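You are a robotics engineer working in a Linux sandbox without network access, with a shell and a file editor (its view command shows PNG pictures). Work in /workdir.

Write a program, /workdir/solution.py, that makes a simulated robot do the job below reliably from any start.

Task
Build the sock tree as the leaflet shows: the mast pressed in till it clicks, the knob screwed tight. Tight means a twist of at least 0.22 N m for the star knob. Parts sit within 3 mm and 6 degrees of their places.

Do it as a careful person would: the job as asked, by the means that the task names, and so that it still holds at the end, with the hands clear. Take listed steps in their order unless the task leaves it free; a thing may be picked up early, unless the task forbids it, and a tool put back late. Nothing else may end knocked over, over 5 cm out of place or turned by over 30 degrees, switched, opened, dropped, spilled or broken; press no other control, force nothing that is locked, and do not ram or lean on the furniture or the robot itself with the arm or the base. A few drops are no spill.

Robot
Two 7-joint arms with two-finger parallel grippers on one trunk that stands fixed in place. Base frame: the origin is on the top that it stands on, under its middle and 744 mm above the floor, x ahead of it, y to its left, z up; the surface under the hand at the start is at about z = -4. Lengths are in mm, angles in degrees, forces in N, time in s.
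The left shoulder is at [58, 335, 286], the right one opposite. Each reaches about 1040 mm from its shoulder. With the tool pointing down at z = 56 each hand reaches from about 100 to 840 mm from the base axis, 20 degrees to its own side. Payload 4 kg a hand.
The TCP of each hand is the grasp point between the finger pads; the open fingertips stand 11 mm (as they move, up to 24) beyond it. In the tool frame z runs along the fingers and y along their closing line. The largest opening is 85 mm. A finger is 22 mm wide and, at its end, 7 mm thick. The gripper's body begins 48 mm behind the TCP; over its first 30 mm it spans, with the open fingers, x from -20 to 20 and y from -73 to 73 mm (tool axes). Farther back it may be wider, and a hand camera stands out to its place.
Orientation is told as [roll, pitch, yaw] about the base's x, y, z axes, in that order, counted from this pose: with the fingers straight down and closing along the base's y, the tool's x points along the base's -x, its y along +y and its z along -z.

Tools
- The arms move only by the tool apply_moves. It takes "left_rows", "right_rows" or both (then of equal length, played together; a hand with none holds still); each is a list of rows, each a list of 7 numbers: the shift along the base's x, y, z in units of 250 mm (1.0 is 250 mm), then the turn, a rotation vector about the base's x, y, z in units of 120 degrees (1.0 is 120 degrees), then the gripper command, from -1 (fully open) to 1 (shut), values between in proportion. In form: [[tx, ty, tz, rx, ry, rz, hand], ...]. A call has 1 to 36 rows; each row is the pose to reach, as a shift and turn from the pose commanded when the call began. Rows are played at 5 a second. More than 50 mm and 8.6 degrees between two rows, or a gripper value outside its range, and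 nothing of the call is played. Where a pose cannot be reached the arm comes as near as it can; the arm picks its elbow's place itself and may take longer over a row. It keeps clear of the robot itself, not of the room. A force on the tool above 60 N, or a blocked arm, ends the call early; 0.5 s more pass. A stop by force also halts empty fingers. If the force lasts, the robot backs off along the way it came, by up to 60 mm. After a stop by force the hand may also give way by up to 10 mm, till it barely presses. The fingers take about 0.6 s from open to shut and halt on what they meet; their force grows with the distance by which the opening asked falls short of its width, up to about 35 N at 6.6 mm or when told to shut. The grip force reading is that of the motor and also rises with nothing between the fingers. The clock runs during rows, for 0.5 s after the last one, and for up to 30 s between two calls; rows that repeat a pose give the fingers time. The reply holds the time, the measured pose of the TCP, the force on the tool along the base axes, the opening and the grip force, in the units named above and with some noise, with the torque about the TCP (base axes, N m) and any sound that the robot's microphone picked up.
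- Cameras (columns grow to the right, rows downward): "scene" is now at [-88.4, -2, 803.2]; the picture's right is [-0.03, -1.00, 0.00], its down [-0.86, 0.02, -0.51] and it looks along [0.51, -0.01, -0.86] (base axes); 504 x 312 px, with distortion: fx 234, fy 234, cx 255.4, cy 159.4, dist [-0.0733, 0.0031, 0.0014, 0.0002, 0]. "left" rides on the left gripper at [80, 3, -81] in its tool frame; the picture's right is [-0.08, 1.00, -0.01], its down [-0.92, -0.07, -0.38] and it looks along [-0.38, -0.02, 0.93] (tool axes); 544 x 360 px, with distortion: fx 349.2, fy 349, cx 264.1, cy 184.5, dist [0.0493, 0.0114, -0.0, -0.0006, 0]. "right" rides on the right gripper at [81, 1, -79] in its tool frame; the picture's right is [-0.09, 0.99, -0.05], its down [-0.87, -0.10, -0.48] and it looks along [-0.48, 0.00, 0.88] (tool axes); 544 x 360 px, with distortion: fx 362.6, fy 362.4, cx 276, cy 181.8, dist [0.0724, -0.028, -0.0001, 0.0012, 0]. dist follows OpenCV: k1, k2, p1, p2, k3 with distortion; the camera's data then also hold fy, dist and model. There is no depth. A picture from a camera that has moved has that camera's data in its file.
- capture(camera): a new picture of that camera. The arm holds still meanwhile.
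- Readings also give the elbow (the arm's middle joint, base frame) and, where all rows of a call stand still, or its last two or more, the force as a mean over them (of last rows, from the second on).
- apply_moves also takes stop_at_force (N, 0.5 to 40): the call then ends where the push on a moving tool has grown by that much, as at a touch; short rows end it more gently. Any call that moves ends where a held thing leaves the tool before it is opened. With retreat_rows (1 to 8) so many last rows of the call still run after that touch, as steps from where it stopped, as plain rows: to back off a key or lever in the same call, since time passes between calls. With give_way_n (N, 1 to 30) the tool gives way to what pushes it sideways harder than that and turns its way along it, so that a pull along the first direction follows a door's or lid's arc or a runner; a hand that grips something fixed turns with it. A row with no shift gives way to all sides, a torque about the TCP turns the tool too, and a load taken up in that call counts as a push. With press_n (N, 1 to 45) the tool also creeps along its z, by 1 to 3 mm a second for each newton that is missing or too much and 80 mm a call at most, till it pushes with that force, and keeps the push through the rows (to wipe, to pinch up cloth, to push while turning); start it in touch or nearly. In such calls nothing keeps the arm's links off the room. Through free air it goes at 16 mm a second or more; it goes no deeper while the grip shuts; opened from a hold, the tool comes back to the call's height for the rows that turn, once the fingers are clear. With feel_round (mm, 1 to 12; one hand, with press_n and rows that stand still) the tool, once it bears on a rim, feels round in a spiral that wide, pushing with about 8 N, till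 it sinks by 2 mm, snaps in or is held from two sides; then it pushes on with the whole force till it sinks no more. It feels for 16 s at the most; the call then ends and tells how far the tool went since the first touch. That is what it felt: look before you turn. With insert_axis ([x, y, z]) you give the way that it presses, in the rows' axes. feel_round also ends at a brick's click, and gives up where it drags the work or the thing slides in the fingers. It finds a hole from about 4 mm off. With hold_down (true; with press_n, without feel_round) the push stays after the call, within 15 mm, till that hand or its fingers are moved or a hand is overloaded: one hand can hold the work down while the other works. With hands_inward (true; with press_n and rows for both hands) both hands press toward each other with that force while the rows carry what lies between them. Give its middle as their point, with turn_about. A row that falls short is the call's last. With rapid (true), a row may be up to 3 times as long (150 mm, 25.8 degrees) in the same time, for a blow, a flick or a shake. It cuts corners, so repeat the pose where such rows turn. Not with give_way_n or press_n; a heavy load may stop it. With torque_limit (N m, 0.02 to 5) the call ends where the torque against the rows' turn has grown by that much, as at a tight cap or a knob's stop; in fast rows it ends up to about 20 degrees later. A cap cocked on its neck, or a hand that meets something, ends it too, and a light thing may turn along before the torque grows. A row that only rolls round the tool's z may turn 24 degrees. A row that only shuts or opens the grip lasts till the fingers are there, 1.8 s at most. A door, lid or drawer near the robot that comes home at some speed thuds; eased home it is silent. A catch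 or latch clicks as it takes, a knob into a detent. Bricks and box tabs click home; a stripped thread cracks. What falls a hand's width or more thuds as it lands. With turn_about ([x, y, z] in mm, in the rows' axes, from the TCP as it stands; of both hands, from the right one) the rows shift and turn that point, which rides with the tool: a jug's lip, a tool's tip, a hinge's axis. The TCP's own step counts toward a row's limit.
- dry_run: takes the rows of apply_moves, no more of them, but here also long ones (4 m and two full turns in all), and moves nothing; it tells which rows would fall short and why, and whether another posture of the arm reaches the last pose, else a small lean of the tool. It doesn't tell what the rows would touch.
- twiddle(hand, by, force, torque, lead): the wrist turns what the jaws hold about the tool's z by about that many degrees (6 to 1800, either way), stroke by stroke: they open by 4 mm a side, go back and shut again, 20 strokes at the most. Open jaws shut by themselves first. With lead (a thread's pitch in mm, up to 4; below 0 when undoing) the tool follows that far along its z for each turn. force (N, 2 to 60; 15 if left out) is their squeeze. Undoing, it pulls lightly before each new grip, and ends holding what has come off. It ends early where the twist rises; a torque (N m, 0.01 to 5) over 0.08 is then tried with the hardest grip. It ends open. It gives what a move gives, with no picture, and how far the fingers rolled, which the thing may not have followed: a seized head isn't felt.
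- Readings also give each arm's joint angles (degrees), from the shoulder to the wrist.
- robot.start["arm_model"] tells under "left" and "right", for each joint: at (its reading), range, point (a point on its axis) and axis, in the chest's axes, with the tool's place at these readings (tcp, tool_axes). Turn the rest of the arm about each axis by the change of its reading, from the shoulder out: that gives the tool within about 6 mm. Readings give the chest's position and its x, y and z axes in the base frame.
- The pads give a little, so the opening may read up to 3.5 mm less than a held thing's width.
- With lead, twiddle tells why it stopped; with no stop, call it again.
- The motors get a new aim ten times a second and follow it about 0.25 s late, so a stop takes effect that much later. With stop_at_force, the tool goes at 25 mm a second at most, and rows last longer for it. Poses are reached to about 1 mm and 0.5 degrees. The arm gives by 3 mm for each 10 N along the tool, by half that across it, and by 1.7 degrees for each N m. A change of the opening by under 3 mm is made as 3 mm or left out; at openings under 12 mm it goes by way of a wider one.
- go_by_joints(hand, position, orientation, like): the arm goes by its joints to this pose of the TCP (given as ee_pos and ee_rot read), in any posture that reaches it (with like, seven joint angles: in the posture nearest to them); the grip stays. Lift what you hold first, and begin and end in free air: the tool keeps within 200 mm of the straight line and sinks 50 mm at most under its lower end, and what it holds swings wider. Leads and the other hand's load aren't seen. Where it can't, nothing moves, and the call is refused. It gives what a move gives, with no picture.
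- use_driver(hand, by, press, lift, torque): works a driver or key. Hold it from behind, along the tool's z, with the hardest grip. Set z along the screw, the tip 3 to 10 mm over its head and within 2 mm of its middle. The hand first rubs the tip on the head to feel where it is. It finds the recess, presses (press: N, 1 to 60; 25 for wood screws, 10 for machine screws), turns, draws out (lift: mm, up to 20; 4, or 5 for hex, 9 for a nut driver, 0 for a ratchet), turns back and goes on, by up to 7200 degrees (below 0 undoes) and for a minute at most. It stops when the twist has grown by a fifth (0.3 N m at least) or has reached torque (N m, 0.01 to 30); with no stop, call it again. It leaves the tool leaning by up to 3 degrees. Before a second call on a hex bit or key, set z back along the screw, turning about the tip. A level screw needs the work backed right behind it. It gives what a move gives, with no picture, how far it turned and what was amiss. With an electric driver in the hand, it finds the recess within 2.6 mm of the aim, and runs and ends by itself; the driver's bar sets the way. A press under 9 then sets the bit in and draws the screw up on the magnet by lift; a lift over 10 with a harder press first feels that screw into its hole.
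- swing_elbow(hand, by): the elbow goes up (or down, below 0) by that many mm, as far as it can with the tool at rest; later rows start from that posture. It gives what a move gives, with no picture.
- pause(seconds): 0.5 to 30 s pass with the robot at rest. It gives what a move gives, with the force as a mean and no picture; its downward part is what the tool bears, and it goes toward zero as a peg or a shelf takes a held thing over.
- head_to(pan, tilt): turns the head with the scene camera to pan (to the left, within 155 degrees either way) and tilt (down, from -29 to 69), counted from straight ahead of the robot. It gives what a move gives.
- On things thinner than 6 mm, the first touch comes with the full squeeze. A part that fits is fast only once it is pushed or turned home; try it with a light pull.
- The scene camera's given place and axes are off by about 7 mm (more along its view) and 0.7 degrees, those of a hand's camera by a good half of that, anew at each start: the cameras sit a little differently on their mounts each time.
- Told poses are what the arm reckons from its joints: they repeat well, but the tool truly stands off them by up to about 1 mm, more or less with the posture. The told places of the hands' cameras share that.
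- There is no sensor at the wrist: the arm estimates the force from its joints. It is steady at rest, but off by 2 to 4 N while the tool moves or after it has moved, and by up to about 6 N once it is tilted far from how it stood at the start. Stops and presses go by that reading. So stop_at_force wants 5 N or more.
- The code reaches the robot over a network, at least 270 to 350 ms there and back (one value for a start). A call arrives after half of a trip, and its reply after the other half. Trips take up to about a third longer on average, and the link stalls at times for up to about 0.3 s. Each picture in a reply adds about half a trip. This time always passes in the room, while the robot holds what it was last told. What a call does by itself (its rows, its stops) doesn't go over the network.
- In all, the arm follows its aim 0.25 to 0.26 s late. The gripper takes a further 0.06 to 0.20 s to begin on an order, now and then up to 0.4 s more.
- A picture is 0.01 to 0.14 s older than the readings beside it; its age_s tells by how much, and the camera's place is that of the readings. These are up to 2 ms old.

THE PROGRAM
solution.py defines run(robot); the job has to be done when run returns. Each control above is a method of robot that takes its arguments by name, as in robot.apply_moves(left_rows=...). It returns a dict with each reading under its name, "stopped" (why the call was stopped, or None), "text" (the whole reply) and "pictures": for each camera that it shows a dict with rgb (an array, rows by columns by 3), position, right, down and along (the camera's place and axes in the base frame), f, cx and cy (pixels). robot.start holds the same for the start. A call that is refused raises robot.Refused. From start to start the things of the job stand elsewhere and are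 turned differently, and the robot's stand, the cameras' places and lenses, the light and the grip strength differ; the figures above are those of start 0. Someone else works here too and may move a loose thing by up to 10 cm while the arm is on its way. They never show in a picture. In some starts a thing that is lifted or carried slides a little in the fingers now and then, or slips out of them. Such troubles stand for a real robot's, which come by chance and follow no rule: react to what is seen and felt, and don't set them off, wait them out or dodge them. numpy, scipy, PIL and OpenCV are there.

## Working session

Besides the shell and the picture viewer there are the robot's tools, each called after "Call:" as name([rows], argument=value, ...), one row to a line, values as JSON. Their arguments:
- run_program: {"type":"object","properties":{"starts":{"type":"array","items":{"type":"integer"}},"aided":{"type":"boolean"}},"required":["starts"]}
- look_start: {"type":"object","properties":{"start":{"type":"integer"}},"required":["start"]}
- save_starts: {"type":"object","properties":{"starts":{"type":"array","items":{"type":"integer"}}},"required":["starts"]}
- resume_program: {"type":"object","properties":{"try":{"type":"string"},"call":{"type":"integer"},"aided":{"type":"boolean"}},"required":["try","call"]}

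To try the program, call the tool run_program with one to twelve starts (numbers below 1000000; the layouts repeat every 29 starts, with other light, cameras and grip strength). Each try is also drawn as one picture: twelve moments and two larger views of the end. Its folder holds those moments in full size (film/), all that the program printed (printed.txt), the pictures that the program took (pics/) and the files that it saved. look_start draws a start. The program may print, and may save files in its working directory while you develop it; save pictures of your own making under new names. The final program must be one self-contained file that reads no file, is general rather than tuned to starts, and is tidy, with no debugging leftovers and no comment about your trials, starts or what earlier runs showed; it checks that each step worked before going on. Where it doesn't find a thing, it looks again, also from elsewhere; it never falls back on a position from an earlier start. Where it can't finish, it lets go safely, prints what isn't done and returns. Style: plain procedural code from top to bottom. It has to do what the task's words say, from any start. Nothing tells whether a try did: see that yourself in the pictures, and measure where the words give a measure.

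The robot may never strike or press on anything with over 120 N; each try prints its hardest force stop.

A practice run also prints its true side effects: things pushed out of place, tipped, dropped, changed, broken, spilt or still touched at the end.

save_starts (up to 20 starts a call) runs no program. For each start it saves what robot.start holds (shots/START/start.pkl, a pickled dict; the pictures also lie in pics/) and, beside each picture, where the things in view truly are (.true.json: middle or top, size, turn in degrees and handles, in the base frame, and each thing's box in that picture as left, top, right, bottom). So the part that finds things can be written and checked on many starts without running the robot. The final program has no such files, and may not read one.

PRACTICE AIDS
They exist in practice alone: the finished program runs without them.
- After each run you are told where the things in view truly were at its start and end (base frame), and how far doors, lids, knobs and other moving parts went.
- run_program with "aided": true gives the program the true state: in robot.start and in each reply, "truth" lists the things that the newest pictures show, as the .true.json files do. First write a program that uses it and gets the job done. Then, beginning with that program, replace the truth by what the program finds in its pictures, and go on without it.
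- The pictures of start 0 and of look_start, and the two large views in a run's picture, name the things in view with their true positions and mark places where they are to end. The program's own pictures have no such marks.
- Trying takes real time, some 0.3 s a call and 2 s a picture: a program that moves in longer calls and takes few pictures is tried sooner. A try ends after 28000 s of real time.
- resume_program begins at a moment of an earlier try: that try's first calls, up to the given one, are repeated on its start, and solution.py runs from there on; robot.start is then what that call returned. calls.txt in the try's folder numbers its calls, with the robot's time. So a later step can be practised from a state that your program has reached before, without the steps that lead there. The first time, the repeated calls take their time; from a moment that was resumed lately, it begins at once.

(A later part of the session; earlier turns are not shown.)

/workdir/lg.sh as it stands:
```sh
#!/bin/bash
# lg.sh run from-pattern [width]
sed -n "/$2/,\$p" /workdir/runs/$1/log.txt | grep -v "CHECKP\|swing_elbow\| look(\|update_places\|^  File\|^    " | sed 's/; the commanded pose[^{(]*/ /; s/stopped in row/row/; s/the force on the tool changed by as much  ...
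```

```bash
cd /workdir && ./lg.sh 032_start121 '^\[25[0-9] ' 200 | uniq -f2 | head -120
```

```text
[251 t591]    detect(arm, [view95, view96], [<[ 483.9 -312.6   24.3] z[  1   1 100] x[-61  79   0]>]) -> [[0.66, <[ 484.3 -313.5   23.5] z[  1   1 100] x[-61  79   0]>]] 
[251 t591]  options 264 [('2.21', 'right', '[22.7  0.   5.5]', '0.00'), ('2.81', 'right', '[22.7  0.   5.5]', '0.00'), ('3.16', 'right', '[39.7  0.   5.5]', '1.50')]
[254 t601]  ends_borne(arm 1, <[ 484.3 -313.5   23.5] z[  1   1 100] x[-61  79   0]>, view97) -> True 
[254 t601]  unmoved(arm 1, view97) -> True 
[254 t601]  grasp(right, arm 1, {..}, <[ 470.8 -295.2   49.3] z[  -1   -1 -100] x[ 61 -79   0]>)
[255 t601]   > apply_moves {'stop_at_force': 9} STOP: None  ([471.0, -295.1, 49.1], 'F', [0.4, -2.1, 2.6], 'M', [0.33, -0.07, 0.06], 'w', 32.7)
[256 t606]   shut 11.2 44.7 [0.6, -2.1, 2.8]
[256 t606]  -> True
[257 t606]  ends_borne(arm 1, <[ 484.6 -313.2   23.4] z[  1   1 100] x[-61  79   0]>, view98) -> True 
[261 t616]  insert(right, 0, view99)
[261 t616]   look_on(right, <[447.3 -28.9 200.7] z[  0   0 100] x[   4 -100    0]>)
[264 t626]    TRAVEL FAILED travel(left, <[367.8 -67.4 330.4] z[ 61   2 -79] x[-79   0 -61]>) [ 15.5  20.2  -1.1  75.4   0.4  84.2 162.7] None
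[264 t626]    TRAVEL FAILED travel(left, <[339.7 -72.5 296.8] z[ 84  10 -53] x[-34  87 -37]>) [ 15.5  20.2  -1.1  75.4   0.4  84.2 162.7] None
[264 t626]    TRAVEL FAILED travel(left, <[354.2 -77.  316.1] z[ 73   8 -68] x[-56 -49 -67]>) [ 15.5  20.2  -1.1  75.4   0.4  84.2 162.7] None
[264 t626]    TRAVEL FAILED travel(left, <[353.3 -76.3 315.2] z[ 73  10 -68] x[-69  19 -70]>) [ 15.5  20.2  -1.1  75.4   0.4  84.2 162.7] None
[264 t626]    TRAVEL FAILED travel(left, <[357.5 -87.6 317.3] z[ 70  17 -69] x[-64 -27 -72]>) [ 15.5  20.2  -1.1  75.4   0.4  84.2 162.7] None
[264 t626]    TRAVEL FAILED travel(left, <[354.  -67.4 317.1] z[ 72   2 -69] x[-69   0 -72]>) [ 15.5  20.2  -1.1  75.4   0.4  84.2 162.7] None
[264 t626]    TRAVEL FAILED travel(left, <[367.6 -55.1 330. ] z[ 61  -8 -79] x[-77 -26 -58]>) [ 15.5  20.2  -1.1  75.4   0.4  84.2 162.7] None
[264 t626]    TRAVEL FAILED travel(left, <[354.1 -58.2 317.1] z[ 72  -6 -69] x[-69 -20 -70]>) [ 15.5  20.2  -1.1  75.4   0.4  84.2 162.7] None
[264 t626]    TRAVEL FAILED travel(left, <[350.6 -56.5 313. ] z[ 75  -4 -66] x[-57  48 -67]>) [ 15.5  20.2  -1.1  75.4   0.4  84.2 162.7] None
[264 t626]    TRAVEL FAILED travel(left, <[352.5 -43.3 313.1] z[ 74 -19 -65] x[-64 -50 -58]>) [ 15.5  20.2  -1.1  75.4   0.4  84.2 162.7] None
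[264 t626]    TRAVEL FAILED travel(left, <[367.8 -67.4 330.4] z[ 61   2 -79] x[-79   0 -61]>) [ 15.5  20.2  -1.1  75.4   0.4  84.2 162.7] None
[264 t626]    TRAVEL FAILED travel(left, <[353.3 -76.3 315.2] z[ 73  10 -68] x[-69  19 -70]>) [ 15.5  20.2  -1.1  75.4   0.4  84.2 162.7] None
[264 t626]    TRAVEL FAILED travel(left, <[354.  -67.4 317.1] z[ 72   2 -69] x[-69   0 -72]>) [ 15.5  20.2  -1.1  75.4   0.4  84.2 162.7] None
[264 t626]    TRAVEL FAILED travel(left, <[357.5 -87.6 317.3] z[ 70  17 -69] x[-64 -27 -72]>) [ 15.5  20.2  -1.1  75.4   0.4  84.2 162.7] None
[264 t626]    TRAVEL FAILED travel(left, <[367.6 -55.1 330. ] z[ 61  -8 -79] x[-77 -26 -58]>) [ 15.5  20.2  -1.1  75.4   0.4  84.2 162.7] None
[264 t626]    TRAVEL FAILED travel(left, <[354.2 -77.  316.1] z[ 73   8 -68] x[-56 -49 -67]>) [ 15.5  20.2  -1.1  75.4   0.4  84.2 162.7] None
[264 t626]    TRAVEL FAILED travel(left, <[354.1 -58.2 317.1] z[ 72  -6 -69] x[-69 -20 -70]>) [ 15.5  20.2  -1.1  75.4   0.4  84.2 162.7] None
[264 t626]    TRAVEL FAILED travel(left, <[339.7 -72.5 296.8] z[ 84  10 -53] x[-34  87 -37]>) [ 15.5  20.2  -1.1  75.4   0.4  84.2 162.7] None
[264 t626]    TRAVEL FAILED travel(left, <[350.6 -56.5 313. ] z[ 75  -4 -66] x[-57  48 -67]>) [ 15.5  20.2  -1.1  75.4   0.4  84.2 162.7] None
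[264 t626]    TRAVEL FAILED travel(left, <[354.7 -46.8 316.4] z[ 71 -13 -69] x[-64  27 -72]>) [ 15.5  20.2  -1.1  75.4   0.4  84.2 162.7] None
[264 t626]    TRAVEL FAILED travel(left, <[297.3 -79.3 368.3] z[ 62  13 -78] x[-77  26 -58]>) [ 15.5  20.2  -1.1  75.4   0.4  84.2 162.7] None
[264 t626]    TRAVEL FAILED travel(left, <[ 303.8 -100.3  371.2] z[ 60  13 -79] x[-73 -33 -60]>) [ 15.5  20.2  -1.1  75.4   0.4  84.2 162.7] None
[264 t626]    TRAVEL FAILED travel(left, <[314.7 -54.9 386.2] z[ 56   8 -83] x[-63  69 -36]>) [ 15.5  20.2  -1.1  75.4   0.4  84.2 162.7] None
[264 t626]    TRAVEL FAILED travel(left, <[298.9 -67.4 370.9] z[ 61   2 -79] x[-79   0 -61]>) [ 15.5  20.2  -1.1  75.4   0.4  84.2 162.7] None
[264 t626]    TRAVEL FAILED travel(left, <[298.8 -87.  368.8] z[ 64   2 -77] x[-61 -60 -52]>) [ 15.5  20.2  -1.1  75.4   0.4  84.2 162.7] None
[264 t626]    TRAVEL FAILED travel(left, <[ 285.7 -106.8  347. ] z[ 70  17 -69] x[-64 -27 -72]>) [ 15.5  20.2  -1.1  75.4   0.4  84.2 162.7] None
[264 t626]    TRAVEL FAILED travel(left, <[320.  -77.2 390.2] z[ 53  -5 -85] x[-63 -69 -36]>) [ 15.5  20.2  -1.1  75.4   0.4  84.2 162.7] None
[264 t626]    TRAVEL FAILED travel(left, <[323.5 -41.5 392.3] z[ 48  -4 -87] x[-80  38 -46]>) [ 15.5  20.2  -1.1  75.4   0.4  84.2 162.7] None
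[264 t626]    TRAVEL FAILED travel(left, <[297.7 -65.2 369.7] z[ 70  18 -69] x[-28  96  -4]>) [ 15.5  20.2  -1.1  75.4   0.4  84.2 162.7] None
[264 t626]    TRAVEL FAILED travel(left, <[322.6 -52.1 392.6] z[ 48 -11 -87] x[-84 -32 -43]>) [ 15.5  20.2  -1.1  75.4   0.4  84.2 162.7] None
[264 t626]    TRAVEL FAILED travel(left, <[331.8 -79.3 348. ] z[ 62  13 -78] x[-77  26 -58]>) [ 15.5  20.2  -1.1  75.4   0.4  84.2 162.7] None
[264 t626]    TRAVEL FAILED travel(left, <[333.3 -67.4 350.7] z[ 61   2 -79] x[-79   0 -61]>) [ 15.5  20.2  -1.1  75.4   0.4  84.2 162.7] None
[264 t626]    TRAVEL FAILED travel(left, <[316.2 -76.3 330.1] z[ 73  10 -68] x[-69  19 -70]>) [ 15.5  20.2  -1.1  75.4   0.4  84.2 162.7] None
[264 t626]    TRAVEL FAILED travel(left, <[313.5 -68.1 327.2] z[ 78  14 -60] x[-31  93 -18]>) [ 15.5  20.2  -1.1  75.4   0.4  84.2 162.7] None
[264 t626]    TRAVEL FAILED travel(left, <[332.1 -78.1 348.5] z[ 64   2 -77] x[-61 -60 -52]>) [ 15.5  20.2  -1.1  75.4   0.4  84.2 162.7] None
[264 t626]    TRAVEL FAILED travel(left, <[316.9 -67.4 331.9] z[ 72   2 -69] x[-69   0 -72]>) [ 15.5  20.2  -1.1  75.4   0.4  84.2 162.7] None
[264 t626]    TRAVEL FAILED travel(left, <[321.6 -97.2 332.2] z[ 70  17 -69] x[-64 -27 -72]>) [ 15.5  20.2  -1.1  75.4   0.4  84.2 162.7] None
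[264 t626]    TRAVEL FAILED travel(left, <[349.7 -69.2 364.6] z[ 53  -5 -85] x[-63 -69 -36]>) [ 15.5  20.2  -1.1  75.4   0.4  84.2 162.7] None
[264 t626]    TRAVEL FAILED travel(left, <[318.3 -86.6 331. ] z[ 73   8 -68] x[-56 -49 -67]>) [ 15.5  20.2  -1.1  75.4   0.4  84.2 162.7] None
[264 t626]    TRAVEL FAILED travel(left, <[327.8 -54.8 344.8] z[ 66   2 -75] x[-61  60 -52]>) [ 15.5  20.2  -1.1  75.4   0.4  84.2 162.7] None
[264 t626]   -> False
[264 t626]   TROUBLE the other hand cannot see the arm
[265 t653] build(arm)
[269 t662]  insert(right, 0, view100)
[269 t662]   look_on(right, <[447.3 -28.9 200.7] z[  0   0 100] x[   4 -100    0]>)
[270 t668]    TRAVEL FAILED travel(left, <[367.8 -67.2 330.4] z[ 61   2 -79] x[-79   0 -61]>) [ 14.7  20.3  -2.6  75.5   1.   84.1 162.3] None
[270 t668]    TRAVEL FAILED travel(left, <[339.7 -72.3 296.9] z[ 84  10 -53] x[-34  87 -37]>) [ 14.7  20.3  -2.6  75.5   1.   84.1 162.3] None
[270 t668]    TRAVEL FAILED travel(left, <[354.2 -76.8 316.1] z[ 73   8 -68] x[-56 -49 -67]>) [ 14.7  20.3  -2.6  75.5   1.   84.1 162.3] None
[270 t668]    TRAVEL FAILED travel(left, <[353.3 -76.1 315.3] z[ 73  10 -68] x[-69  19 -70]>) [ 14.7  20.3  -2.6  75.5   1.   84.1 162.3] None
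[270 t668]    TRAVEL FAILED travel(left, <[357.5 -87.4 317.3] z[ 70  17 -69] x[-64 -27 -72]>) [ 14.7  20.3  -2.6  75.5   1.   84.1 162.3] None
[270 t668]    TRAVEL FAILED travel(left, <[354.  -67.2 317.1] z[ 72   2 -69] x[-69   0 -72]>) [ 14.7  20.3  -2.6  75.5   1.   84.1 162.3] None
[270 t668]    TRAVEL FAILED travel(left, <[367.6 -54.9 330.1] z[ 61  -8 -79] x[-77 -26 -58]>) [ 14.7  20.3  -2.6  75.5   1.   84.1 162.3] None
[270 t668]    TRAVEL FAILED travel(left, <[354.1 -58.1 317.1] z[ 72  -6 -69] x[-69 -20 -70]>) [ 14.7  20.3  -2.6  75.5   1.   84.1 162.3] None
[270 t668]    TRAVEL FAILED travel(left, <[350.6 -56.3 313. ] z[ 75  -4 -66] x[-57  48 -67]>) [ 14.7  20.3  -2.6  75.5   1.   84.1 162.3] None
[270 t668]    TRAVEL FAILED travel(left, <[352.5 -43.1 313.2] z[ 74 -19 -65] x[-64 -50 -58]>) [ 14.7  20.3  -2.6  75.5   1.   84.1 162.3] None
[270 t668]    TRAVEL FAILED travel(left, <[367.8 -67.2 330.4] z[ 61   2 -79] x[-79   0 -61]>) [ 14.7  20.3  -2.6  75.5   1.   84.1 162.3] None
[270 t668]    TRAVEL FAILED travel(left, <[353.3 -76.1 315.3] z[ 73  10 -68] x[-69  19 -70]>) [ 14.7  20.3  -2.6  75.5   1.   84.1 162.3] None
[270 t668]    TRAVEL FAILED travel(left, <[354.  -67.2 317.1] z[ 72   2 -69] x[-69   0 -72]>) [ 14.7  20.3  -2.6  75.5   1.   84.1 162.3] None
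[270 t668]    TRAVEL FAILED travel(left, <[357.5 -87.4 317.3] z[ 70  17 -69] x[-64 -27 -72]>) [ 14.7  20.3  -2.6  75.5   1.   84.1 162.3] None
[270 t668]    TRAVEL FAILED travel(left, <[367.6 -54.9 330.1] z[ 61  -8 -79] x[-77 -26 -58]>) [ 14.7  20.3  -2.6  75.5   1.   84.1 162.3] None
[270 t668]    TRAVEL FAILED travel(left, <[354.2 -76.8 316.1] z[ 73   8 -68] x[-56 -49 -67]>) [ 14.7  20.3  -2.6  75.5   1.   84.1 162.3] None
[270 t668]    TRAVEL FAILED travel(left, <[354.1 -58.1 317.1] z[ 72  -6 -69] x[-69 -20 -70]>) [ 14.7  20.3  -2.6  75.5   1.   84.1 162.3] None
[270 t668]    TRAVEL FAILED travel(left, <[339.7 -72.3 296.9] z[ 84  10 -53] x[-34  87 -37]>) [ 14.7  20.3  -2.6  75.5   1.   84.1 162.3] None
[270 t668]    TRAVEL FAILED travel(left, <[350.6 -56.3 313. ] z[ 75  -4 -66] x[-57  48 -67]>) [ 14.7  20.3  -2.6  75.5   1.   84.1 162.3] None
[270 t668]    TRAVEL FAILED travel(left, <[354.7 -46.6 316.5] z[ 71 -13 -69] x[-64  27 -72]>) [ 14.7  20.3  -2.6  75.5   1.   84.1 162.3] None
[270 t668]    TRAVEL FAILED travel(left, <[297.3 -79.1 368.3] z[ 62  13 -78] x[-77  26 -58]>) [ 14.7  20.3  -2.6  75.5   1.   84.1 162.3] None
[270 t668]    TRAVEL FAILED travel(left, <[314.7 -54.7 386.2] z[ 56   8 -83] x[-63  69 -36]>) [ 14.7  20.3  -2.6  75.5   1.   84.1 162.3] None
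[270 t668]    TRAVEL FAILED travel(left, <[298.9 -67.2 371. ] z[ 61   2 -79] x[-79   0 -61]>) [ 14.7  20.3  -2.6  75.5   1.   84.1 162.3] None
[270 t668]    TRAVEL FAILED travel(left, <[298.8 -86.8 368.8] z[ 64   2 -77] x[-61 -60 -52]>) [ 14.7  20.3  -2.6  75.5   1.   84.1 162.3] None
[270 t668]    TRAVEL FAILED travel(left, <[ 285.7 -106.6  347.1] z[ 70  17 -69] x[-64 -27 -72]>) [ 14.7  20.3  -2.6  75.5   1.   84.1 162.3] None
[270 t668]    TRAVEL FAILED travel(left, <[320.  -77.  390.2] z[ 53  -5 -85] x[-63 -69 -36]>) [ 14.7  20.3  -2.6  75.5   1.   84.1 162.3] None
[270 t668]    TRAVEL FAILED travel(left, <[297.7 -65.  369.7] z[ 70  18 -69] x[-28  96  -4]>) [ 14.7  20.3  -2.6  75.5   1.   84.1 162.3] None
[270 t668]    TRAVEL FAILED travel(left, <[323.5 -41.3 392.3] z[ 48  -4 -87] x[-80  38 -46]>) [ 14.7  20.3  -2.6  75.5   1.   84.1 162.3] None
[270 t668]    TRAVEL FAILED travel(left, <[322.6 -52.  392.7] z[ 48 -11 -87] x[-84 -32 -43]>) [ 14.7  20.3  -2.6  75.5   1.   84.1 162.3] None
[270 t668]    TRAVEL FAILED travel(left, <[298.7 -54.9 370.6] z[ 61  -8 -79] x[-77 -26 -58]>) [ 14.7  20.3  -2.6  75.5   1.   84.1 162.3] None
[270 t668]    TRAVEL FAILED travel(left, <[331.8 -79.1 348. ] z[ 62  13 -78] x[-77  26 -58]>) [ 14.7  20.3  -2.6  75.5   1.   84.1 162.3] None
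[270 t668]    TRAVEL FAILED travel(left, <[333.3 -67.2 350.7] z[ 61   2 -79] x[-79   0 -61]>) [ 14.7  20.3  -2.6  75.5   1.   84.1 162.3] None
[270 t668]    TRAVEL FAILED travel(left, <[316.2 -76.1 330.1] z[ 73  10 -68] x[-69  19 -70]>) [ 14.7  20.3  -2.6  75.5   1.   84.1 162.3] None
[270 t668]    TRAVEL FAILED travel(left, <[313.5 -67.9 327.2] z[ 78  14 -60] x[-31  93 -18]>) [ 14.7  20.3  -2.6  75.5   1.   84.1 162.3] None
[270 t668]    TRAVEL FAILED travel(left, <[332.1 -77.9 348.5] z[ 64   2 -77] x[-61 -60 -52]>) [ 14.7  20.3  -2.6  75.5   1.   84.1 162.3] None
[270 t668]    TRAVEL FAILED travel(left, <[316.9 -67.2 332. ] z[ 72   2 -69] x[-69   0 -72]>) [ 14.7  20.3  -2.6  75.5   1.   84.1 162.3] None
[270 t668]    TRAVEL FAILED travel(left, <[321.6 -97.  332.2] z[ 70  17 -69] x[-64 -27 -72]>) [ 14.7  20.3  -2.6  75.5   1.   84.1 162.3] None
[270 t668]    TRAVEL FAILED travel(left, <[349.7 -69.1 364.6] z[ 53  -5 -85] x[-63 -69 -36]>) [ 14.7  20.3  -2.6  75.5   1.   84.1 162.3] None
[270 t668]    TRAVEL FAILED travel(left, <[318.3 -86.5 331. ] z[ 73   8 -68] x[-56 -49 -67]>) [ 14.7  20.3  -2.6  75.5   1.   84.1 162.3] None
[270 t668]    TRAVEL FAILED travel(left, <[327.8 -54.6 344.8] z[ 66   2 -75] x[-61  60 -52]>) [ 14.7  20.3  -2.6  75.5   1.   84.1 162.3] None
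[270 t668]   -> False
[270 t668]   TROUBLE the other hand cannot see the arm
[271 t692] build(arm)
[271 t692]  put_down(right)
[272 t697]   TRAVEL FAILED travel(right, <[589.4 -77.4  80.7] z[ -1  15 -99] x[-4 99 15]>, <[589.4 -77.4  45.7] z[ -1  15 -99] x[-4 99 15]>) [ 19.8  26.5 -25.4  76.8  11.3  79.7  47.3] None
[275 t708]   > apply_moves {'stop_at_force': 6} STOP: None  ([360.9, 128.7, 44.0], 'F', [-0.2, -2.8, 0.8], 'M', [0.38, -0.19, -0.02], 'w', 11.2)
[275 t712]   let_go(right)
[277 t715]  -> True
[277 t715]  locate(arm 1)
[281 t721]    detect(arm, [view101, view102], [<[362.1 102.5  21.7] z[-1 15 99] x[ -4  99 -15]>]) -> [[0.65, <[361.8 102.2  22.2] z[ 2 15 99] x[ -5  99 -15]>]] 
[281 t721]  options 407 [('1.12', 'left', '[22.7  0.   5.5]', '0.00'), ('1.15', 'right', '[22.7  0.   5.5]', '0.00'), ('1.21', 'left', '[22.7  0.   5.5]', '0.00')]
[284 t738]  TRAVEL FAILED travel(left, <[363.3 118.2  91.6] z[ -4  11 -99] x[  4 -99 -11]>, <[361.3 124.1  36.9] z[ -4  11 -99] x[  4 -99 -11]>) [25.4 20.6 13.7 75.4 -4.7 84.9 75.6] None
[287 t747]  TRAVEL FAILED travel(right, <[362.5 135.9  91.2] z[ -2 -15 -99] x[  5 -99  15]>, <[361.2 127.4  36.8] z[ -2 -15 -99] x[  5 -99  15]>) [  11.5   20.6   -7.5   75.3    2.8   84.2 -106.2] Non
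[289 t755]  TRAVEL FAILED travel(left, <[363.4 117.8  95.3] z[ -4  11 -99] x[  4 -99 -11]>, <[361.5 123.7  40.7] z[ -4  11 -99] x[  4 -99 -11]>) [26.7 20.6 15.4 75.4 -5.1 85.  76. ] None
[291 t763]  TRAVEL FAILED travel(right, <[362.6 136.5  94.9] z[ -2 -15 -99] x[  5 -99  15]>, <[361.3 128.   40.6] z[ -2 -15 -99] x[  5 -99  15]>) [  10.4   20.9   -9.1   74.8    3.3   84.8 -106.2] Non
[293 t770]  TRAVEL FAILED travel(left, <[363.6 117.4  99.1] z[ -4  11 -99] x[  4 -99 -11]>, <[361.6 123.3  44.4] z[ -4  11 -99] x[  4 -99 -11]>) [26.  20.4 14.9 75.7 -5.5 84.5 76. ] None
[295 t778]  TRAVEL FAILED travel(right, <[362.7 137.1  98.6] z[ -2 -15 -99] x[  5 -99  15]>, <[361.4 128.6  44.3] z[ -2 -15 -99] x[  5 -99  15]>) [  11.    21.    -8.5   74.6    3.3   85.1 -106.4] Non
[295 t778]  TRAVEL FAILED travel(right, <[363.3 118.2  91.6] z[ -4  11 -99] x[  4 -99 -11]>, <[361.3 124.1  36.9] z[ -4  11 -99] x[  4 -99 -11]>) [  11.    21.    -8.5   74.6    3.3   85.1 -106.4] Non
[295 t778]  TRAVEL FAILED travel(right, <[363.4 117.8  95.3] z[ -4  11 -99] x[  4 -99 -11]>, <[361.5 123.7  40.7] z[ -4  11 -99] x[  4 -99 -11]>) [  11.    21.    -8.5   74.6    3.3   85.1 -106.4] Non
[297 t785]  ends_borne(arm 1, <[361.7 102.   22.2] z[ 2 15 99] x[ -5  99 -15]>, view103) -> True 
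[297 t785]  unmoved(arm 1, view103) -> True 
[297 t785]  grasp(right, arm 1, {..}, <[361.1 133.7  42.8] z[ -1 -40 -91] x[  5 -91  40]>)
[298 t785]   > apply_moves {'stop_at_force': 9} STOP: None  ([361.4, 133.8, 43.7], 'F', [-0.7, -2.8, 1.7], 'M', [0.5, -0.51, 0.22], 'w', 33.3)
[299 t790]   shut 11.6 44.8 [-0.6, -2.1, 0.1]
```

```bash
cd /workdir && cat src/d_move.py
```

```text
# ---------------------------------------------------------------- the robot's own shape and reach

TRUNK = [box((-52, 52), (-52, 52), (0, 25)), box((-60, 47), (-30, 30), (0, 135)), box((-120, 5), (-45, 45), (0, 900)),
         box((5, 115), (275, 385), (0, 200)), box((5, 115), (-385, -275), (0, 200))]


def fingertip(opening):
    """How far the fingertips stand beyond the TCP."""
    return np.sqrt(57.0 ** 2 - (opening / 2 - 6) ** 2) - 32.8


def finger_boxes(opening):
    tip, inner, boxes = fingertip(opening), opening / 2, []
    for s in (1, -1):
        boxes += [box((-11, 11), (s * inner, s * (inner + 7)), (tip - 38, tip)),
                  box((-9, 9), (s * (inner + 7), s * (inner + 13)), (tip - 38, tip - 6)),
                  box((-18, 18), (s * (inner + 1), s * (inner + 32)), (tip - 58, tip - 37)),
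                  beam((0, s * (inner + 25), tip - 46), (0, s * (60 + inner / 6), -72 - inner / 2), 20, 8)]
    return np.array(boxes)


@functools.lru_cache(1000)
def hand_boxes(opening):
    """Fingers, palm, body, camera, wrist collar and wrist, in the tool frame."""
    return np.array([*finger_boxes(opening),
                     box((-20, 20), (-42, 42), (-85, -47)), box((-58, 40), (-42, 42), (-145, -80)),
                     box((60, 102), (-22, 22), (-122, -76)), box((0, 80), (-48, 48), (-172, -144)),
                     box((-42, 42), (-42, 42), (-260, -145)), box((-55, 55), (-55, 55), (-355, -260))])


def joint_frames(hand, joints):
    """The tool's pose, and each joint's axis and point, at these joint angles."""
    model = RIG["arm_model"][hand]
    chain = pose(RIG["chest position"])
    axes, points = np.zeros((7, 3)), np.zeros((7, 3))
    for i, (axis, point, by) in enumerate(zip(model["axis"], model["point"], joints - model["at"])):
        axes[i], points[i] = chain[:3, :3] @ axis, carry(chain, point)
        step = pose(turn=np.multiply(axis, by))
        step[:3, 3] = point - step[:3, :3] @ point
        chain = chain @ step
    tool = pose(model["tcp"])
    tool[:3, :3] = np.transpose(model["tool_axes"])
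    return chain @ tool, axes, points


def link_boxes(axes, points):
    return [beam(points[1], points[3], 62, 52, axes[3]), beam(points[3], points[5], 55, 45, axes[3])]


def shoulder(hand):
    return np.array([60.0, 330.0 * SIDE[hand], 286.0])


def elbow_up(hand, tools):
    """Where elbow and wrist are, from the shoulder, at these tool poses with the elbow up."""
    span = tools[..., :3, 3] - 310 * tools[..., :3, 2] - shoulder(hand)
    lead = np.minimum((421 ** 2 - 314 ** 2 + norm(span) ** 2) / (2 * norm(span)), 420)[..., None]
    return lead * unit(span) + np.sqrt(421 ** 2 - lead ** 2) * unit(across(Z, unit(span))), span


def strain(hand, tools):
    """How awkward tool poses are with the elbow up: 0 is easy, 100 or more is out of reach."""
    z, x = tools[..., :3, 2], tools[..., :3, 0]
    upper, span = elbow_up(hand, tools)
    far, fore = norm(span), unit(span - upper)
    bend = angle(fore, z)
    twist = angle(across(z, fore), -across(upper, fore))
    roll = angle(x, across(fore, z))
    shares = np.array([(far - 670) / 57, (320 - far) / 60, (bend - 98) / 15, (45 - bend) / 23,
                       (twist - 80) / 45, (roll - 130) / 36, (170 - dot(upper, unit(span * (1, 1, 0)))) / 120])
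    return (np.clip(shares, 0, 1) ** 2).sum(0) + 100.0 * (shares.max(0) > 1)


def follow(hand, path, joints):
    """Follows a path with the least joint motion, as the arm does.

    Gives the last joint angles and the links' boxes on the way, or None where the arm cannot follow
    or its shoulder would tip over backward.
    """
    low, high = np.array(RIG["arm_model"][hand]["range"]).T
    if joints[1] > 0:
        low[1] = 0
    low, high = np.minimum(low + 3, joints - 0.5), np.maximum(high - 3, joints + 0.5)
    tool, axes, points = joint_frames(hand, joints)
    links = []
    for goal in path:
        before = joints
        for _ in range(2):
            turn = cv2.Rodrigues(goal[:3, :3] @ tool[:3, :3].T)[0].ravel()
            miss = np.concatenate([goal[:3, 3] - tool[:3, 3], 200 * turn])
            slope = np.vstack([np.cross(axes, tool[:3, 3] - points).T, 200 * axes.T])
            joints = joints + np.degrees(slope.T @ np.linalg.solve(slope @ slope.T + 9 * np.eye(6), miss))
            tool, axes, points = joint_frames(hand, joints)
        if (norm(goal[:3, 3] - tool[:3, 3]) > 2 or np.abs(joints - before).max() > 30
                or (joints < low).any() or (joints > high).any()):
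            return None
        links.append(link_boxes(axes, points))
    return joints, np.array(links)


# ---------------------------------------------------------------- moving

def call(control, **arguments):
    try:
        reply = getattr(RIG["robot"], control)(**arguments)
    except RIG["robot"].Refused as refusal:
        raise Trouble(f"the robot refused a move ({refusal})")
    RIG.update(reply)
    HEARD.append(str(reply.get("heard")))
    return reply


def tool_pose(hand):
    result = pose(RIG[hand + "_ee_pos"])
    result[:3, :3] = Rotation.from_euler("xyz", RIG[hand + "_ee_rot"], degrees=True).as_matrix()
    return result @ DOWN


def joints_of(hand):
    return np.array(RIG[hand + "_joint angles"], float)


def opening_of(hand):
    return float(np.clip(RIG[hand + "_opening"], 0, WIDE))


def row(hand, shift=(0, 0, 0), turn=(0, 0, 0)):
    return [*map(float, np.divide(shift, 250)), *map(float, np.divide(turn, 120)), 1 - 2 * JAWS[hand] / WIDE]


def play(hand, rows, **options):
    return call("apply_moves", **{hand + "_rows": rows}, **options)


def set_jaws(hand, opening):
    JAWS[hand] = float(np.clip(opening, 0, WIDE))
    play(hand, [row(hand)])


def lean_and_yaw(tool):
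    """A tool pose as six numbers: its place, its lean from straight down and its yaw."""
    lean = unit(np.cross(-Z, tool[:3, 2])) * angle(-Z, tool[:3, 2])
    level = pose(turn=-lean) @ tool @ DOWN
    return np.array([*tool[:3, 3], *lean[:2], np.degrees(np.arctan2(level[1, 0], level[0, 0]))])


def tool_from(six):
    return pose(six[:3], (six[3], six[4], 0)) @ pose(turn=Z * six[5]) @ DOWN


def through(stations, step):
    """The tool poses, one for each row, on straight legs between stations of six numbers each."""
    path = []
    for a, b in zip(stations, stations[1:]):
        samples = [tool_from(a + (b - a) * share) for share in (0, 0.01, 0.5, 0.51, 0.99, 1)]
        turn = 100 * max(norm(turn_between(samples[k], samples[k + 1])) for k in (0, 2, 4))
        count = int(np.ceil(max(norm(b[:3] - a[:3]) / step, turn / 8.2)))
        path += [tool_from(a + (b - a) * k / count) for k in range(1, count + 1)]
    return path or [tool_from(stations[-1])]


def line(start, goal, step):
    a, b = lean_and_yaw(start), lean_and_yaw(goal)
    b[5] = a[5] + (b[5] - a[5] + 180) % 360 - 180
    return through([a, b], step)


def drive(hand, path, **options):
    """Plays a path; tells whether it ran to its end."""
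    start = tool_pose(hand)
    for first in range(0, len(path), 36):
        part = path[first:first + 36]
        rows = [row(hand, goal[:3, 3] - start[:3, 3], turn_between(start, goal)) for goal in part]
        if play(hand, rows, **options)["stopped"]:
            return False
        start = part[-1]
    return True


def slide(hand, goal, step=25.0, **options):
    """A short straight move that comes to rest."""
    return drive(hand, line(tool_pose(hand), goal, step) + [goal], **options)


def load_boxes(hand):
    """The hand and what it holds, in the tool frame."""
    boxes = hand_boxes(opening_of(hand))
    if hand in HELD:
        boxes = np.concatenate([boxes, HELD[hand]["seat"] @ shape(HELD[hand]["name"])["boxes"]])
    return boxes


def room_boxes(without=()):
    """What stands fixed and the parts that no hand holds."""
    held = [hold["name"] for hold in HELD.values()]
    parts = [at @ shape(name)["boxes"] for name, at in PLACE.items() if name not in (*without, *held)]
    return np.concatenate([*SITE["fixed"].values(), *parts])


def arm_boxes(hand):
    return np.concatenate([tool_pose(hand) @ load_boxes(hand), link_boxes(*joint_frames(hand, joints_of(hand))[1:])])


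def obstacles(hand):
    return np.concatenate([room_boxes(), arm_boxes(OTHER[hand])])


def within_reach(hand, six):
    """The station drawn toward the shoulder, or off it, at the same height till the wrist gets there."""
    span = carry(tool_from(six), -310 * Z) - shoulder(hand)
    level = norm(span[:2])
    nearest = np.interp(span[2], (150, 300, 400), (300, 390, 410))
    wanted = np.clip(level, nearest, np.sqrt(max(705 ** 2 - span[2] ** 2, nearest ** 2)))
    return six + np.r_[span[:2] * (wanted / level - 1), np.zeros(4)]


def ways(hand, start, goal):
    """Lists of stations from start to goal, the low and direct ones first."""
    a, b = lean_and_yaw(start), lean_and_yaw(goal)
    short = (b[5] - a[5] + 180) % 360 - 180
    top = max(a[2], b[2])
    heights = [top] + [height for height in (110, 170, 240, 310, 380) if height > top + 20]
    ends = [np.r_[b[:5], a[5] + turn] for turn in (short, short - np.copysign(360, short))]

    def raised(height, *stations):
        return [within_reach(hand, np.r_[six[:2], height, six[3:]]) for six in stations]

    def drawn_back(six):
        back = carry(tool_from(six), -Z * random.uniform(30, 180))
        return within_reach(hand, np.r_[back, six[3:]] + random.normal(0, (30, 30, 0, 6, 6, 10)))

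    for b in ends:
        yield [a, b]
        for height in heights:
            yield [a, *raised(height, a, b), b]
    came = TRAIL.get(hand, [a])[::-1]
    came = [six + np.r_[np.zeros(5), 360 * np.round((a[5] - came[0][5]) / 360)] for six in came]
    for count, b in itertools.product(range(2, len(came) + 1), ends):
        yield [a, *came[1:count], *raised(max(came[count - 1][2], b[2]), b), b]
    random = np.random.default_rng(0)
    for trial in range(80):
        b, height = ends[trial % 2], random.choice(heights)
        middle = (a + b) / 2 * [1, 1, 0, 0.3, 0.3, 1] + random.normal(0, (100, 100, 0, 10, 10, 30))
        if trial % 4 < 2:
            yield [a, *raised(height, a, middle, b), b]
        else:
            yield [a, drawn_back(a), *raised(height, middle), drawn_back(b), b]


def keeps_off(link, others):
    """Whether a link, given by its boxes along a way, keeps clear of the others or at least comes no nearer."""
    room = gaps(link[:, None], others)
    return room.min() > min(8, room[0] - 3)


def route(hand, goal, onward=None):
    """The stations of a clear way to the goal, from which the arm can go straight on to a further pose, or None."""
    start, load, others = tool_pose(hand), load_boxes(hand), obstacles(hand)
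    first, last = gaps(np.array([start @ load, goal @ load]), others)
    tail = [] if onward is None else line(goal, onward, 30)
    for stations in ways(hand, start, goal) if last >= 2 else ():
        fine = np.array(through(stations, 15))
        needed = np.minimum(first + 0.15 * norm(fine[:, :3, 3] - start[:3, 3]),
                            last + 0.15 * norm(fine[:, :3, 3] - goal[:3, 3]))
        if (gaps(fine[:, None] @ load, others, 20.0) < np.minimum(needed - 0.2 * np.abs(needed) - 1.5, 16)).any():
            continue
        followed = follow(hand, through(stations, 40) + tail, joints_of(hand))
        if followed and keeps_off(followed[1][:, 0], SITE["screens"]) and keeps_off(followed[1][:, 1], others):
            return stations
    return None


def go_along(hand, stations):
    """Goes along a route; tells whether the hand came to its end."""
    TRAIL[hand], goal = stations, tool_from(stations[-1])
    drive(hand, through(stations, 32 if hand in HELD else 45) + [goal])
    here = tool_pose(hand)
    return norm(here[:3, 3] - goal[:3, 3]) < 5 and norm(turn_between(here, goal)) < 3


def lift_elbow(hand):
    """Brings the elbow up again when it has drifted to one side; tells whether it did."""
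    span = unit(carry(tool_pose(hand), -310 * Z) - shoulder(hand))
    if angle(across(RIG[hand + "_elbow"] - shoulder(hand), span), across(Z, span)) < 20:
        return False
    try:
        call("swing_elbow", hand=hand, by=200)
    except Trouble:
        return False
    return True


def travel(hand, goal, onward=None):
    """Goes to the goal through free air, by way of an easy pose if need be; tells whether it got there."""
    if gaps((goal @ load_boxes(hand))[None], obstacles(hand))[0] < 2:
        return False
    stations = route(hand, goal, onward)
    if stations is None and lift_elbow(hand):
        stations = route(hand, goal, onward)
    for out, turn in itertools.product((200, 400), (0, 40, -40)) if stations is None else ():
        easy = tool_from([500, out * SIDE[hand], 340, 0, 0, lean_and_yaw(goal)[5] + turn])
        if norm(easy - tool_pose(hand)).max() < 10:
            break
        detour = route(hand, easy) if strain(hand, easy) < 1 else None
        if detour and go_along(hand, detour):
            lift_elbow(hand)
            stations = route(hand, goal, onward)
            break
    return stations is not None and go_along(hand, stations)


def park(hand):
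    """Takes an empty hand up and out to its own side."""
    goals = [tool_from([x, y * SIDE[hand], z, 0, 0, 170 * SIDE[hand]])
             for z in (330, 380) for x, y in ((470, 480), (500, 380), (360, 620))]
    goals = [goal for goal in goals if gaps((goal @ hand_boxes(WIDE))[None], room_boxes())[0] > 20]
    parked = any(norm(tool_pose(hand)[:3, 3] - goal[:3, 3]) < 10 for goal in goals)
    if not parked and any(travel(hand, goal) for goal in goals):
        lift_elbow(hand)
```

```bash
cd /workdir && cat src/f_look.py; ./lg.sh 032_start121 '^\[299 ' 200 | grep -v "TRAVEL FAILED" | head -50
```

```text
# ---------------------------------------------------------------- looking

PARTS = ("mast", "hub", *ARMS, "disc", "knob")
UNSEEN = 282    # the hands stay above this height while it is not known what stands on the table
SIGHTS = [-Z] + [unit(heading(side) * slope - Z) for slope in (0.27, 0.53, 0.84) for side in range(0, 360, 45)]


def view_from(hand, tool):
    """The view that a hand would have, without its picture."""
    return dict(LENS[hand], camera=hand, tool=tool, eye=tool @ MOUNT[hand], own=hands_in_view(hand, tool))


def blocked(view, boxes):
    """The view, with more boxes counted among what hides things from it."""
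    return dict(view, own=np.concatenate([view["own"], boxes]))


def aimed(hand, target, distance, sight, yaw):
    """The tool pose at which the hand's camera has the target a little above its picture's middle."""
    return frame(target - distance * sight, sight, heading(yaw)) @ pose(turn=X * -4) @ inv(MOUNT[hand])


def look(hands, points, distance, sights=SIGHTS):
    """Takes a picture of these points with whichever hand sees them best; None where neither can."""
    target = (points.min(0) + points.max(0)) / 2
    tree = tree_boxes()
    tree = tree[gaps(tree[:, None], np.array([pose(point) for point in points])) > 4] if BUILT else tree
    options = []
    for hand in hands:
        here, load, room = tool_pose(hand), load_boxes(hand), room_boxes()
        if OTHER[hand] in HELD:
            room = np.concatenate([room, *(pose(Z * by) @ arm_boxes(OTHER[hand]) for by in (-70, 0, 40))])
        tools = np.array([aimed(hand, target, distance, sight, yaw) for sight in sights for yaw in range(0, 360, 30)])
        costs = strain(hand, tools) + angle((tools @ MOUNT[hand])[:, :3, 2], -Z) / 40
        costs += [norm(turn_between(here, tool)) / 200 + norm(tool[:3, 3] - here[:3, 3]) / 1000 for tool in tools]
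        for k in np.nonzero((costs < 100) & (gaps(tools[:, None] @ load, room) > 12))[0]:
            hidden = 1 - in_sight(blocked(view_from(hand, tools[k]), tree), points).mean()
            forearm = beam(*shoulder(hand) + elbow_up(hand, tools[k]), 50, 50, Z)
            cramped = gaps(forearm[None, None], room)[0] < 8
            options += [(costs[k] + 12 * hidden + 10 * cramped, hand, tools[k])] if hidden < 0.7 else []
    for _, hand, tool in sorted(options, key=lambda option: option[0])[:10]:
        if OTHER[hand] not in HELD:
            park(OTHER[hand])
        if travel(hand, tool):
            return snap(hand)
    return None


def look_twice(hands, points, distance, length=0 * Z):
    """Two pictures by one hand from well apart, measured across the length of a long part."""
    first = look(hands, points, distance)
    if first is None:
        return []
    sight = unit(points.mean(0) - first["eye"][:3, 3])
    others = [other for other in SIGHTS if angle(across(other, length), across(sight, length)) > 23]
    second = look([first["camera"]], points, distance, others) or look(hands, points, distance, others)
    return [first, second] if second else [first]


def tree_boxes():
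    return np.concatenate([np.zeros((0, 4, 4)), *(PLACE[name] @ shape(name)["boxes"] for name in BUILT)])


def loose(sort):
    """The parts of one kind that are neither in the tree nor in a hand."""
    held = [hold["name"] for hold in HELD.values()]
    return [name for name in PARTS if kind(name) == sort and name not in (*BUILT, *held)]


def update_places(sort, views):
    """Notes where the views show loose parts of one kind, and forgets those that are gone from their places."""
    known = [PLACE[name] for name in loose(sort) if name in PLACE]
    found = [at for rating, at in detect(sort, views, known) if rating > LEAST_RATING[sort]]
    taken = [at for name, at in PLACE.items() if name in BUILT and kind(name) == sort]
    found = [at for at in found if not any(same_spot(sort, at, other) for other in taken)][:len(loose(sort))]
    for name in loose(sort):
        if name in PLACE:
            same = [k for k, at in enumerate(found) if same_spot(sort, at, PLACE[name])]
            if same:
                at = found.pop(same[0])
                PLACE[name] = at if len(showing(sort, at, views)) > 1 else PLACE[name]
            elif showing(sort, PLACE[name], views, 0.9) or (found and sort != "arm"):
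                del PLACE[name]
    PLACE.update(zip([name for name in loose(sort) if name not in PLACE], found))


def patch(spot, half):
    return np.array([spot + (x, y, 0) for x in (-half, 0, half) for y in (-half, 0, half)])


def search(sort, near=None):
    """Looks over the table, first round a given spot, till no loose part of this kind is missing."""
    spots = list(carry(SITE["board"], list(itertools.product(range(-480, 481, 160), (-190, -65, 65, 190), [0]))))
    near = SITE.pop("lost at", carry(SITE["board"], X * (240 if sort == "arm" else -240))) if near is None else near
    spots = [np.r_[near[:2], SITE["level"]]] + sorted(spots, key=lambda spot: norm(spot - near))
    for spot in spots:
        if all(name in PLACE for name in loose(sort)):
            return
        view = look(HANDS, patch(spot, 70), 360)
        if view:
            update_places(sort, [view])


def move_tree(change):
    PLACE.update({name: change @ PLACE[name] for name in BUILT})


def search_tree():
    """Looks for the tree, by its foot, all round its last place."""
    views = look_twice([hand for hand in HANDS if hand not in HELD], patch(PLACE["foot"][:3, 3], 100), 500)
    score, foot, _ = rough_foot(views, [SITE["scale"]] if views else [])
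    if score > 0.3:
        quarters = [shifted(foot, Z * (SITE["level"] - foot[2, 3])) @ pose(turn=Z * yaw) for yaw in range(0, 360, 90)]
        move_tree(min(quarters, key=lambda at: norm(turn_between(at, PLACE["foot"]))) @ inv(PLACE["foot"]))


def find_board():
    """Finds the board with the head's camera, turning the head where it must."""
    seen = []
    for pan, tilt in ((0, 57), (0, 45), (25, 52), (-25, 52), (0, 68)):
        call("head_to", pan=pan, tilt=tilt)
        seen.append(rough_board(snap("scene")))
        if seen[-1][0] > 0.82:
            break
    rating, board = best_of(seen)
    need(rating > 0.55, "the board is not to be seen")
    return board


def views_round_foot(hand):
    """Close views of the foot with the hand turned four different ways."""
    target, views = carry(PLACE["foot"], 22 * Z), []
    away = np.degrees(np.arctan2(*(target - shoulder(hand))[1::-1]))
    park(OTHER[hand])
    for yaw, lean, side in ((70, 30, 70), (180, 30, 0), (290, 30, -70), (240, 5, 180)):
        for distance, share in ((240, 1), (270, 0.5), (330, 0)):
            tool = tool_from([0, 0, 0, *heading(away + side - 90)[:2] * lean * share, away + yaw])
            if travel(hand, shifted(tool, target - carry(tool @ MOUNT[hand] @ pose(turn=X * 4), distance * Z))):
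                views.append(snap(hand))
                break
    return views


def keep_above(height):
    SITE["fixed"]["table"] = [box((-2000, 2000), (-2000, 2000), (-200, height))]


def survey():
    """Finds the board, the leaflet, the foot and the loose parts, and measures how the cameras sit."""
    for hand in HANDS:
        park(hand)
    keep_above(UNSEEN)
    SITE["board"] = find_board()
    SITE["fixed"]["beyond"] = [SITE["board"] @ box((660 * end, 2000 * end), (-1000, 1000), (0, 400)) for end in (1, -1)]
    wide = []
    for hand in HANDS:
        end = SIDE[hand] * (1 if SITE["board"][1, 0] > 0 else -1)
        for u, v in ((100, -90), (100, 90), (330, 90), (330, -90)):
            points = patch(carry(SITE["board"], (u * end, v, 0)), 60)
            wide += filter(None, [look([hand], points, 440) or look(HANDS, points, 440)])
    need({view["camera"] for view in wide} == set(HANDS), "the hands' cameras cannot be brought over the board")
    balance_colours(wide)
    score, foot, scale = rough_foot(wide, (0.92, 0.97, 1.02, 1.07))
    need(score > 0.2, "the foot is not to be seen")
    PLACE["foot"], SITE["level"], SITE["scale"] = foot, foot[2, 3], scale
    fit_board(wide)
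    fit_leaflet(wide)
    keep_above(SITE["level"] + 55)
    close = [view for hand in reversed(HANDS) for view in views_round_foot(hand)]
    foot, score = calibrate(close + wide, foot)
    need(score > 0.3, "the foot cannot be made out well")
    PLACE["foot"], SITE["level"] = foot, foot[2, 3]
    keep_above(SITE["level"] - BOARD_THICK)
    BUILT[:] = ["foot"]
    balance_colours(close + wide)
    fit_board(wide)
    fit_leaflet(wide)
    for sort in LEAST_RATING:
        update_places(sort, wide)
    for sort in LEAST_RATING:
        search(sort)


[299 t790]   shut 11.6 44.8 [-0.6, -2.1, 0.1]
[299 t790]  -> True
[300 t790]  ends_borne(arm 1, <[361.8 102.7  22.9] z[ 2 15 99] x[ -4  99 -15]>, view104) -> True 
[304 t803]  insert(right, 0, view105)
[304 t803]   look_on(right, <[447.3 -28.9 200.7] z[  0   0 100] x[   4 -100    0]>)
[307 t812]   -> True
[309 t812]   see_tree([hub], [447.3 -28.9 210.1], [view105, view107]) -> None 
[309 t812]      tree 0.52 d [ 0.9 -0.2  0.2] [0.]
[309 t812]   see_held(right, [view107, view108]) -> None 
[309 t812]      seat 0.34 d [0.  0.1 0.9] [ 0.  -0.  -0.1] c [449.8 -89.2 272.5] ([449.0, -89.0, 273.0], -87.0, 1)
[311 t816]   > apply_moves {'stop_at_force': 7} STOP: None  ([448.9, -57.6, 252.2], 'F', [-1.5, -1.2, 1.9], 'M', [-0.14, -0.43, -0.01], 'w', 11.2)
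[313 t819]   see_tree([hub], [447.3 -28.9 210.1], [view105, view109]) -> None 
[313 t819]      tree 0.53 d [0.2 0.1 0.3] [-0.]
[313 t819]   see_held(right, [view109, view110]) -> None 
[313 t819]      seat 0.27 d [ 0.3  0.4 -0.7] [-0.   0.1  0. ] c [450.8 -89.9 229.2] ([450.0, -90.0, 229.0], -87.0, 1)
[315 t823]   > apply_moves {'stop_at_force': 7} STOP: None  ([448.6, -57.8, 248.1], 'F', [1.6, -1.0, 0.2], 'M', [0.04, 0.05, 0.1], 'w', 11.2)
[315 t824]   lower(right, <[449.1 -57.3 226.5] z[ -1  26 -97] x[-4 97 26]>, 3)
[316 t824]    > apply_moves {'stop_at_force': 6} STOP: row 16 (right hand): touch ([449.4, -57.4, 226.3], 'F', [-0.9, 0.4, 2.1], 'M', [-0.27, -0.34, -0.13], 'w', 11.2)
[318 t828]   see_held(right, [view111, view112]) -> None 
[318 t828]      seat 0.35 d [ 0.2 -0.1 -0.2] [-0.  -0.1  0. ] c [451.2 -89.4 203.3] ([451.0, -89.0, 203.0], -87.0, 1)
[318 t828]   astray(<[448.4 -29.  201.2] z[  0   0 100] x[   5 -100    0]>, <[448.4 -29.  201.2] z[  0   0 100] x[   4 -100    0]>) -> [0.06, 0.27] 
[318 t828]  let_go(right)
[320 t835]  check_built(arm 1, <[448.4 -29.  201.2] z[  0   0 100] x[   4 -100    0]>)
[322 t835]   astray(<[449.3 -29.  201.4] z[ -1  -5 100] x[  9 -99  -5]>, <[448.4 -29.  201.2] z[  0   0 100] x[   4 -100    0]>) -> [0.91, 2.80] 
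[322 t835]      inplace arm 1 0.65 True
[322 t835] build(disc)
[322 t835]  locate(disc)
[327 t851]    detect(disc, [view115, view116], [<[402.  291.8   2. ] z[  0  -3 100] x[100   6   0]>]) -> [[0.73, <[402.5 290.9   2.6] z[  0  -1 100] x[100   7   0]>]] 
[327 t851]  options 119 [('1.21', 'right', '[ 0.   0.  12.3]', '0'), ('1.21', 'right', '[ 0.   0.  12.3]', '0'), ('1.21', 'right', '[ 0.   0.  12.3]', '0')]
[331 t862]  unmoved(disc, view117) -> True 
[331 t862]  grasp(right, disc, {..}, <[402.4 290.7  34.1] z[   0    1 -100] x[ -7 100   1]>)
[332 t862]   > apply_moves {'stop_at_force': 9} STOP: None  ([402.7, 290.7, 33.5], 'F', [-1.3, -2.4, 0.4], 'M', [0.4, -0.37, -0.06], 'w', 43.9)
[333 t868]   shut 22.4 44.6 [-1.2, -2.1, 0.6]
[333 t868]  -> True
[337 t877]  insert(right, 3, view118)
[337 t877]   look_on(right, <[447.6 -11.2 212.1] z[  0   0 100] x[100   4   0]>)
[339 t881]   -> True
[341 t881]   see_tree([mast, hub], [447.6 -11.2 224.4], [view118, view120]) -> None 
[341 t881]      tree 0.53 d [-0.2 -0.4 -0.1] [2.3]
[341 t881]   see_held(right, [view120, view121]) -> None 
[341 t881]      seat 0.22 d [ 0.9 -0.1 -0.5] [ 0.  -0.3  0. ] c [447.7 -10.2 261.1] ([447.0, -10.0, 261.0], -123.0, 0)
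[343 t885]   > apply_moves {'stop_at_force': 7} STOP: None  ([448.0, -12.8, 275.5], 'F', [-1.6, -2.8, 0.5], 'M', [0.16, -0.53, 0.07], 'w', 22.4)
[345 t886]   see_tree([mast, hub], [447.6 -11.2 224.4], [view118, view122]) -> None 
[345 t886]      tree 0.54 d [ 0.1 -0.  -0.1] [0.2]
[345 t886]   see_held(right, [view122, view123]) -> None 
[345 t886]      seat 0.22 d [-0.2  0.1 -0.1] [-0.  -0.1 -0. ] c [448.  -11.9 253. ] ([447.0, -12.0, 253.0], -120.0, 0)
[347 t890]   > apply_moves {'stop_at_force': 7} STOP: None  ([448.0, -12.8, 270.4], 'F', [0.3, -1.2, 0.8], 'M', [0.16, -0.34, -0.04], 'w', 22.4)
[347 t892]   lower(right, <[447.5 -12.5 242.9] z[   0    1 -100] x[ -9 100   1]>, 3)
[348 t892]    > apply_moves {'stop_at_force': 6} STOP: None  ([448.2, -12.5, 243.0], 'F', [-0.9, -0.1, 5.9], 'M', [-0.12, -0.41, 0.11], 'w', 22.4)
[350 t896]   see_held(right, [view124, view125]) -> None 
```

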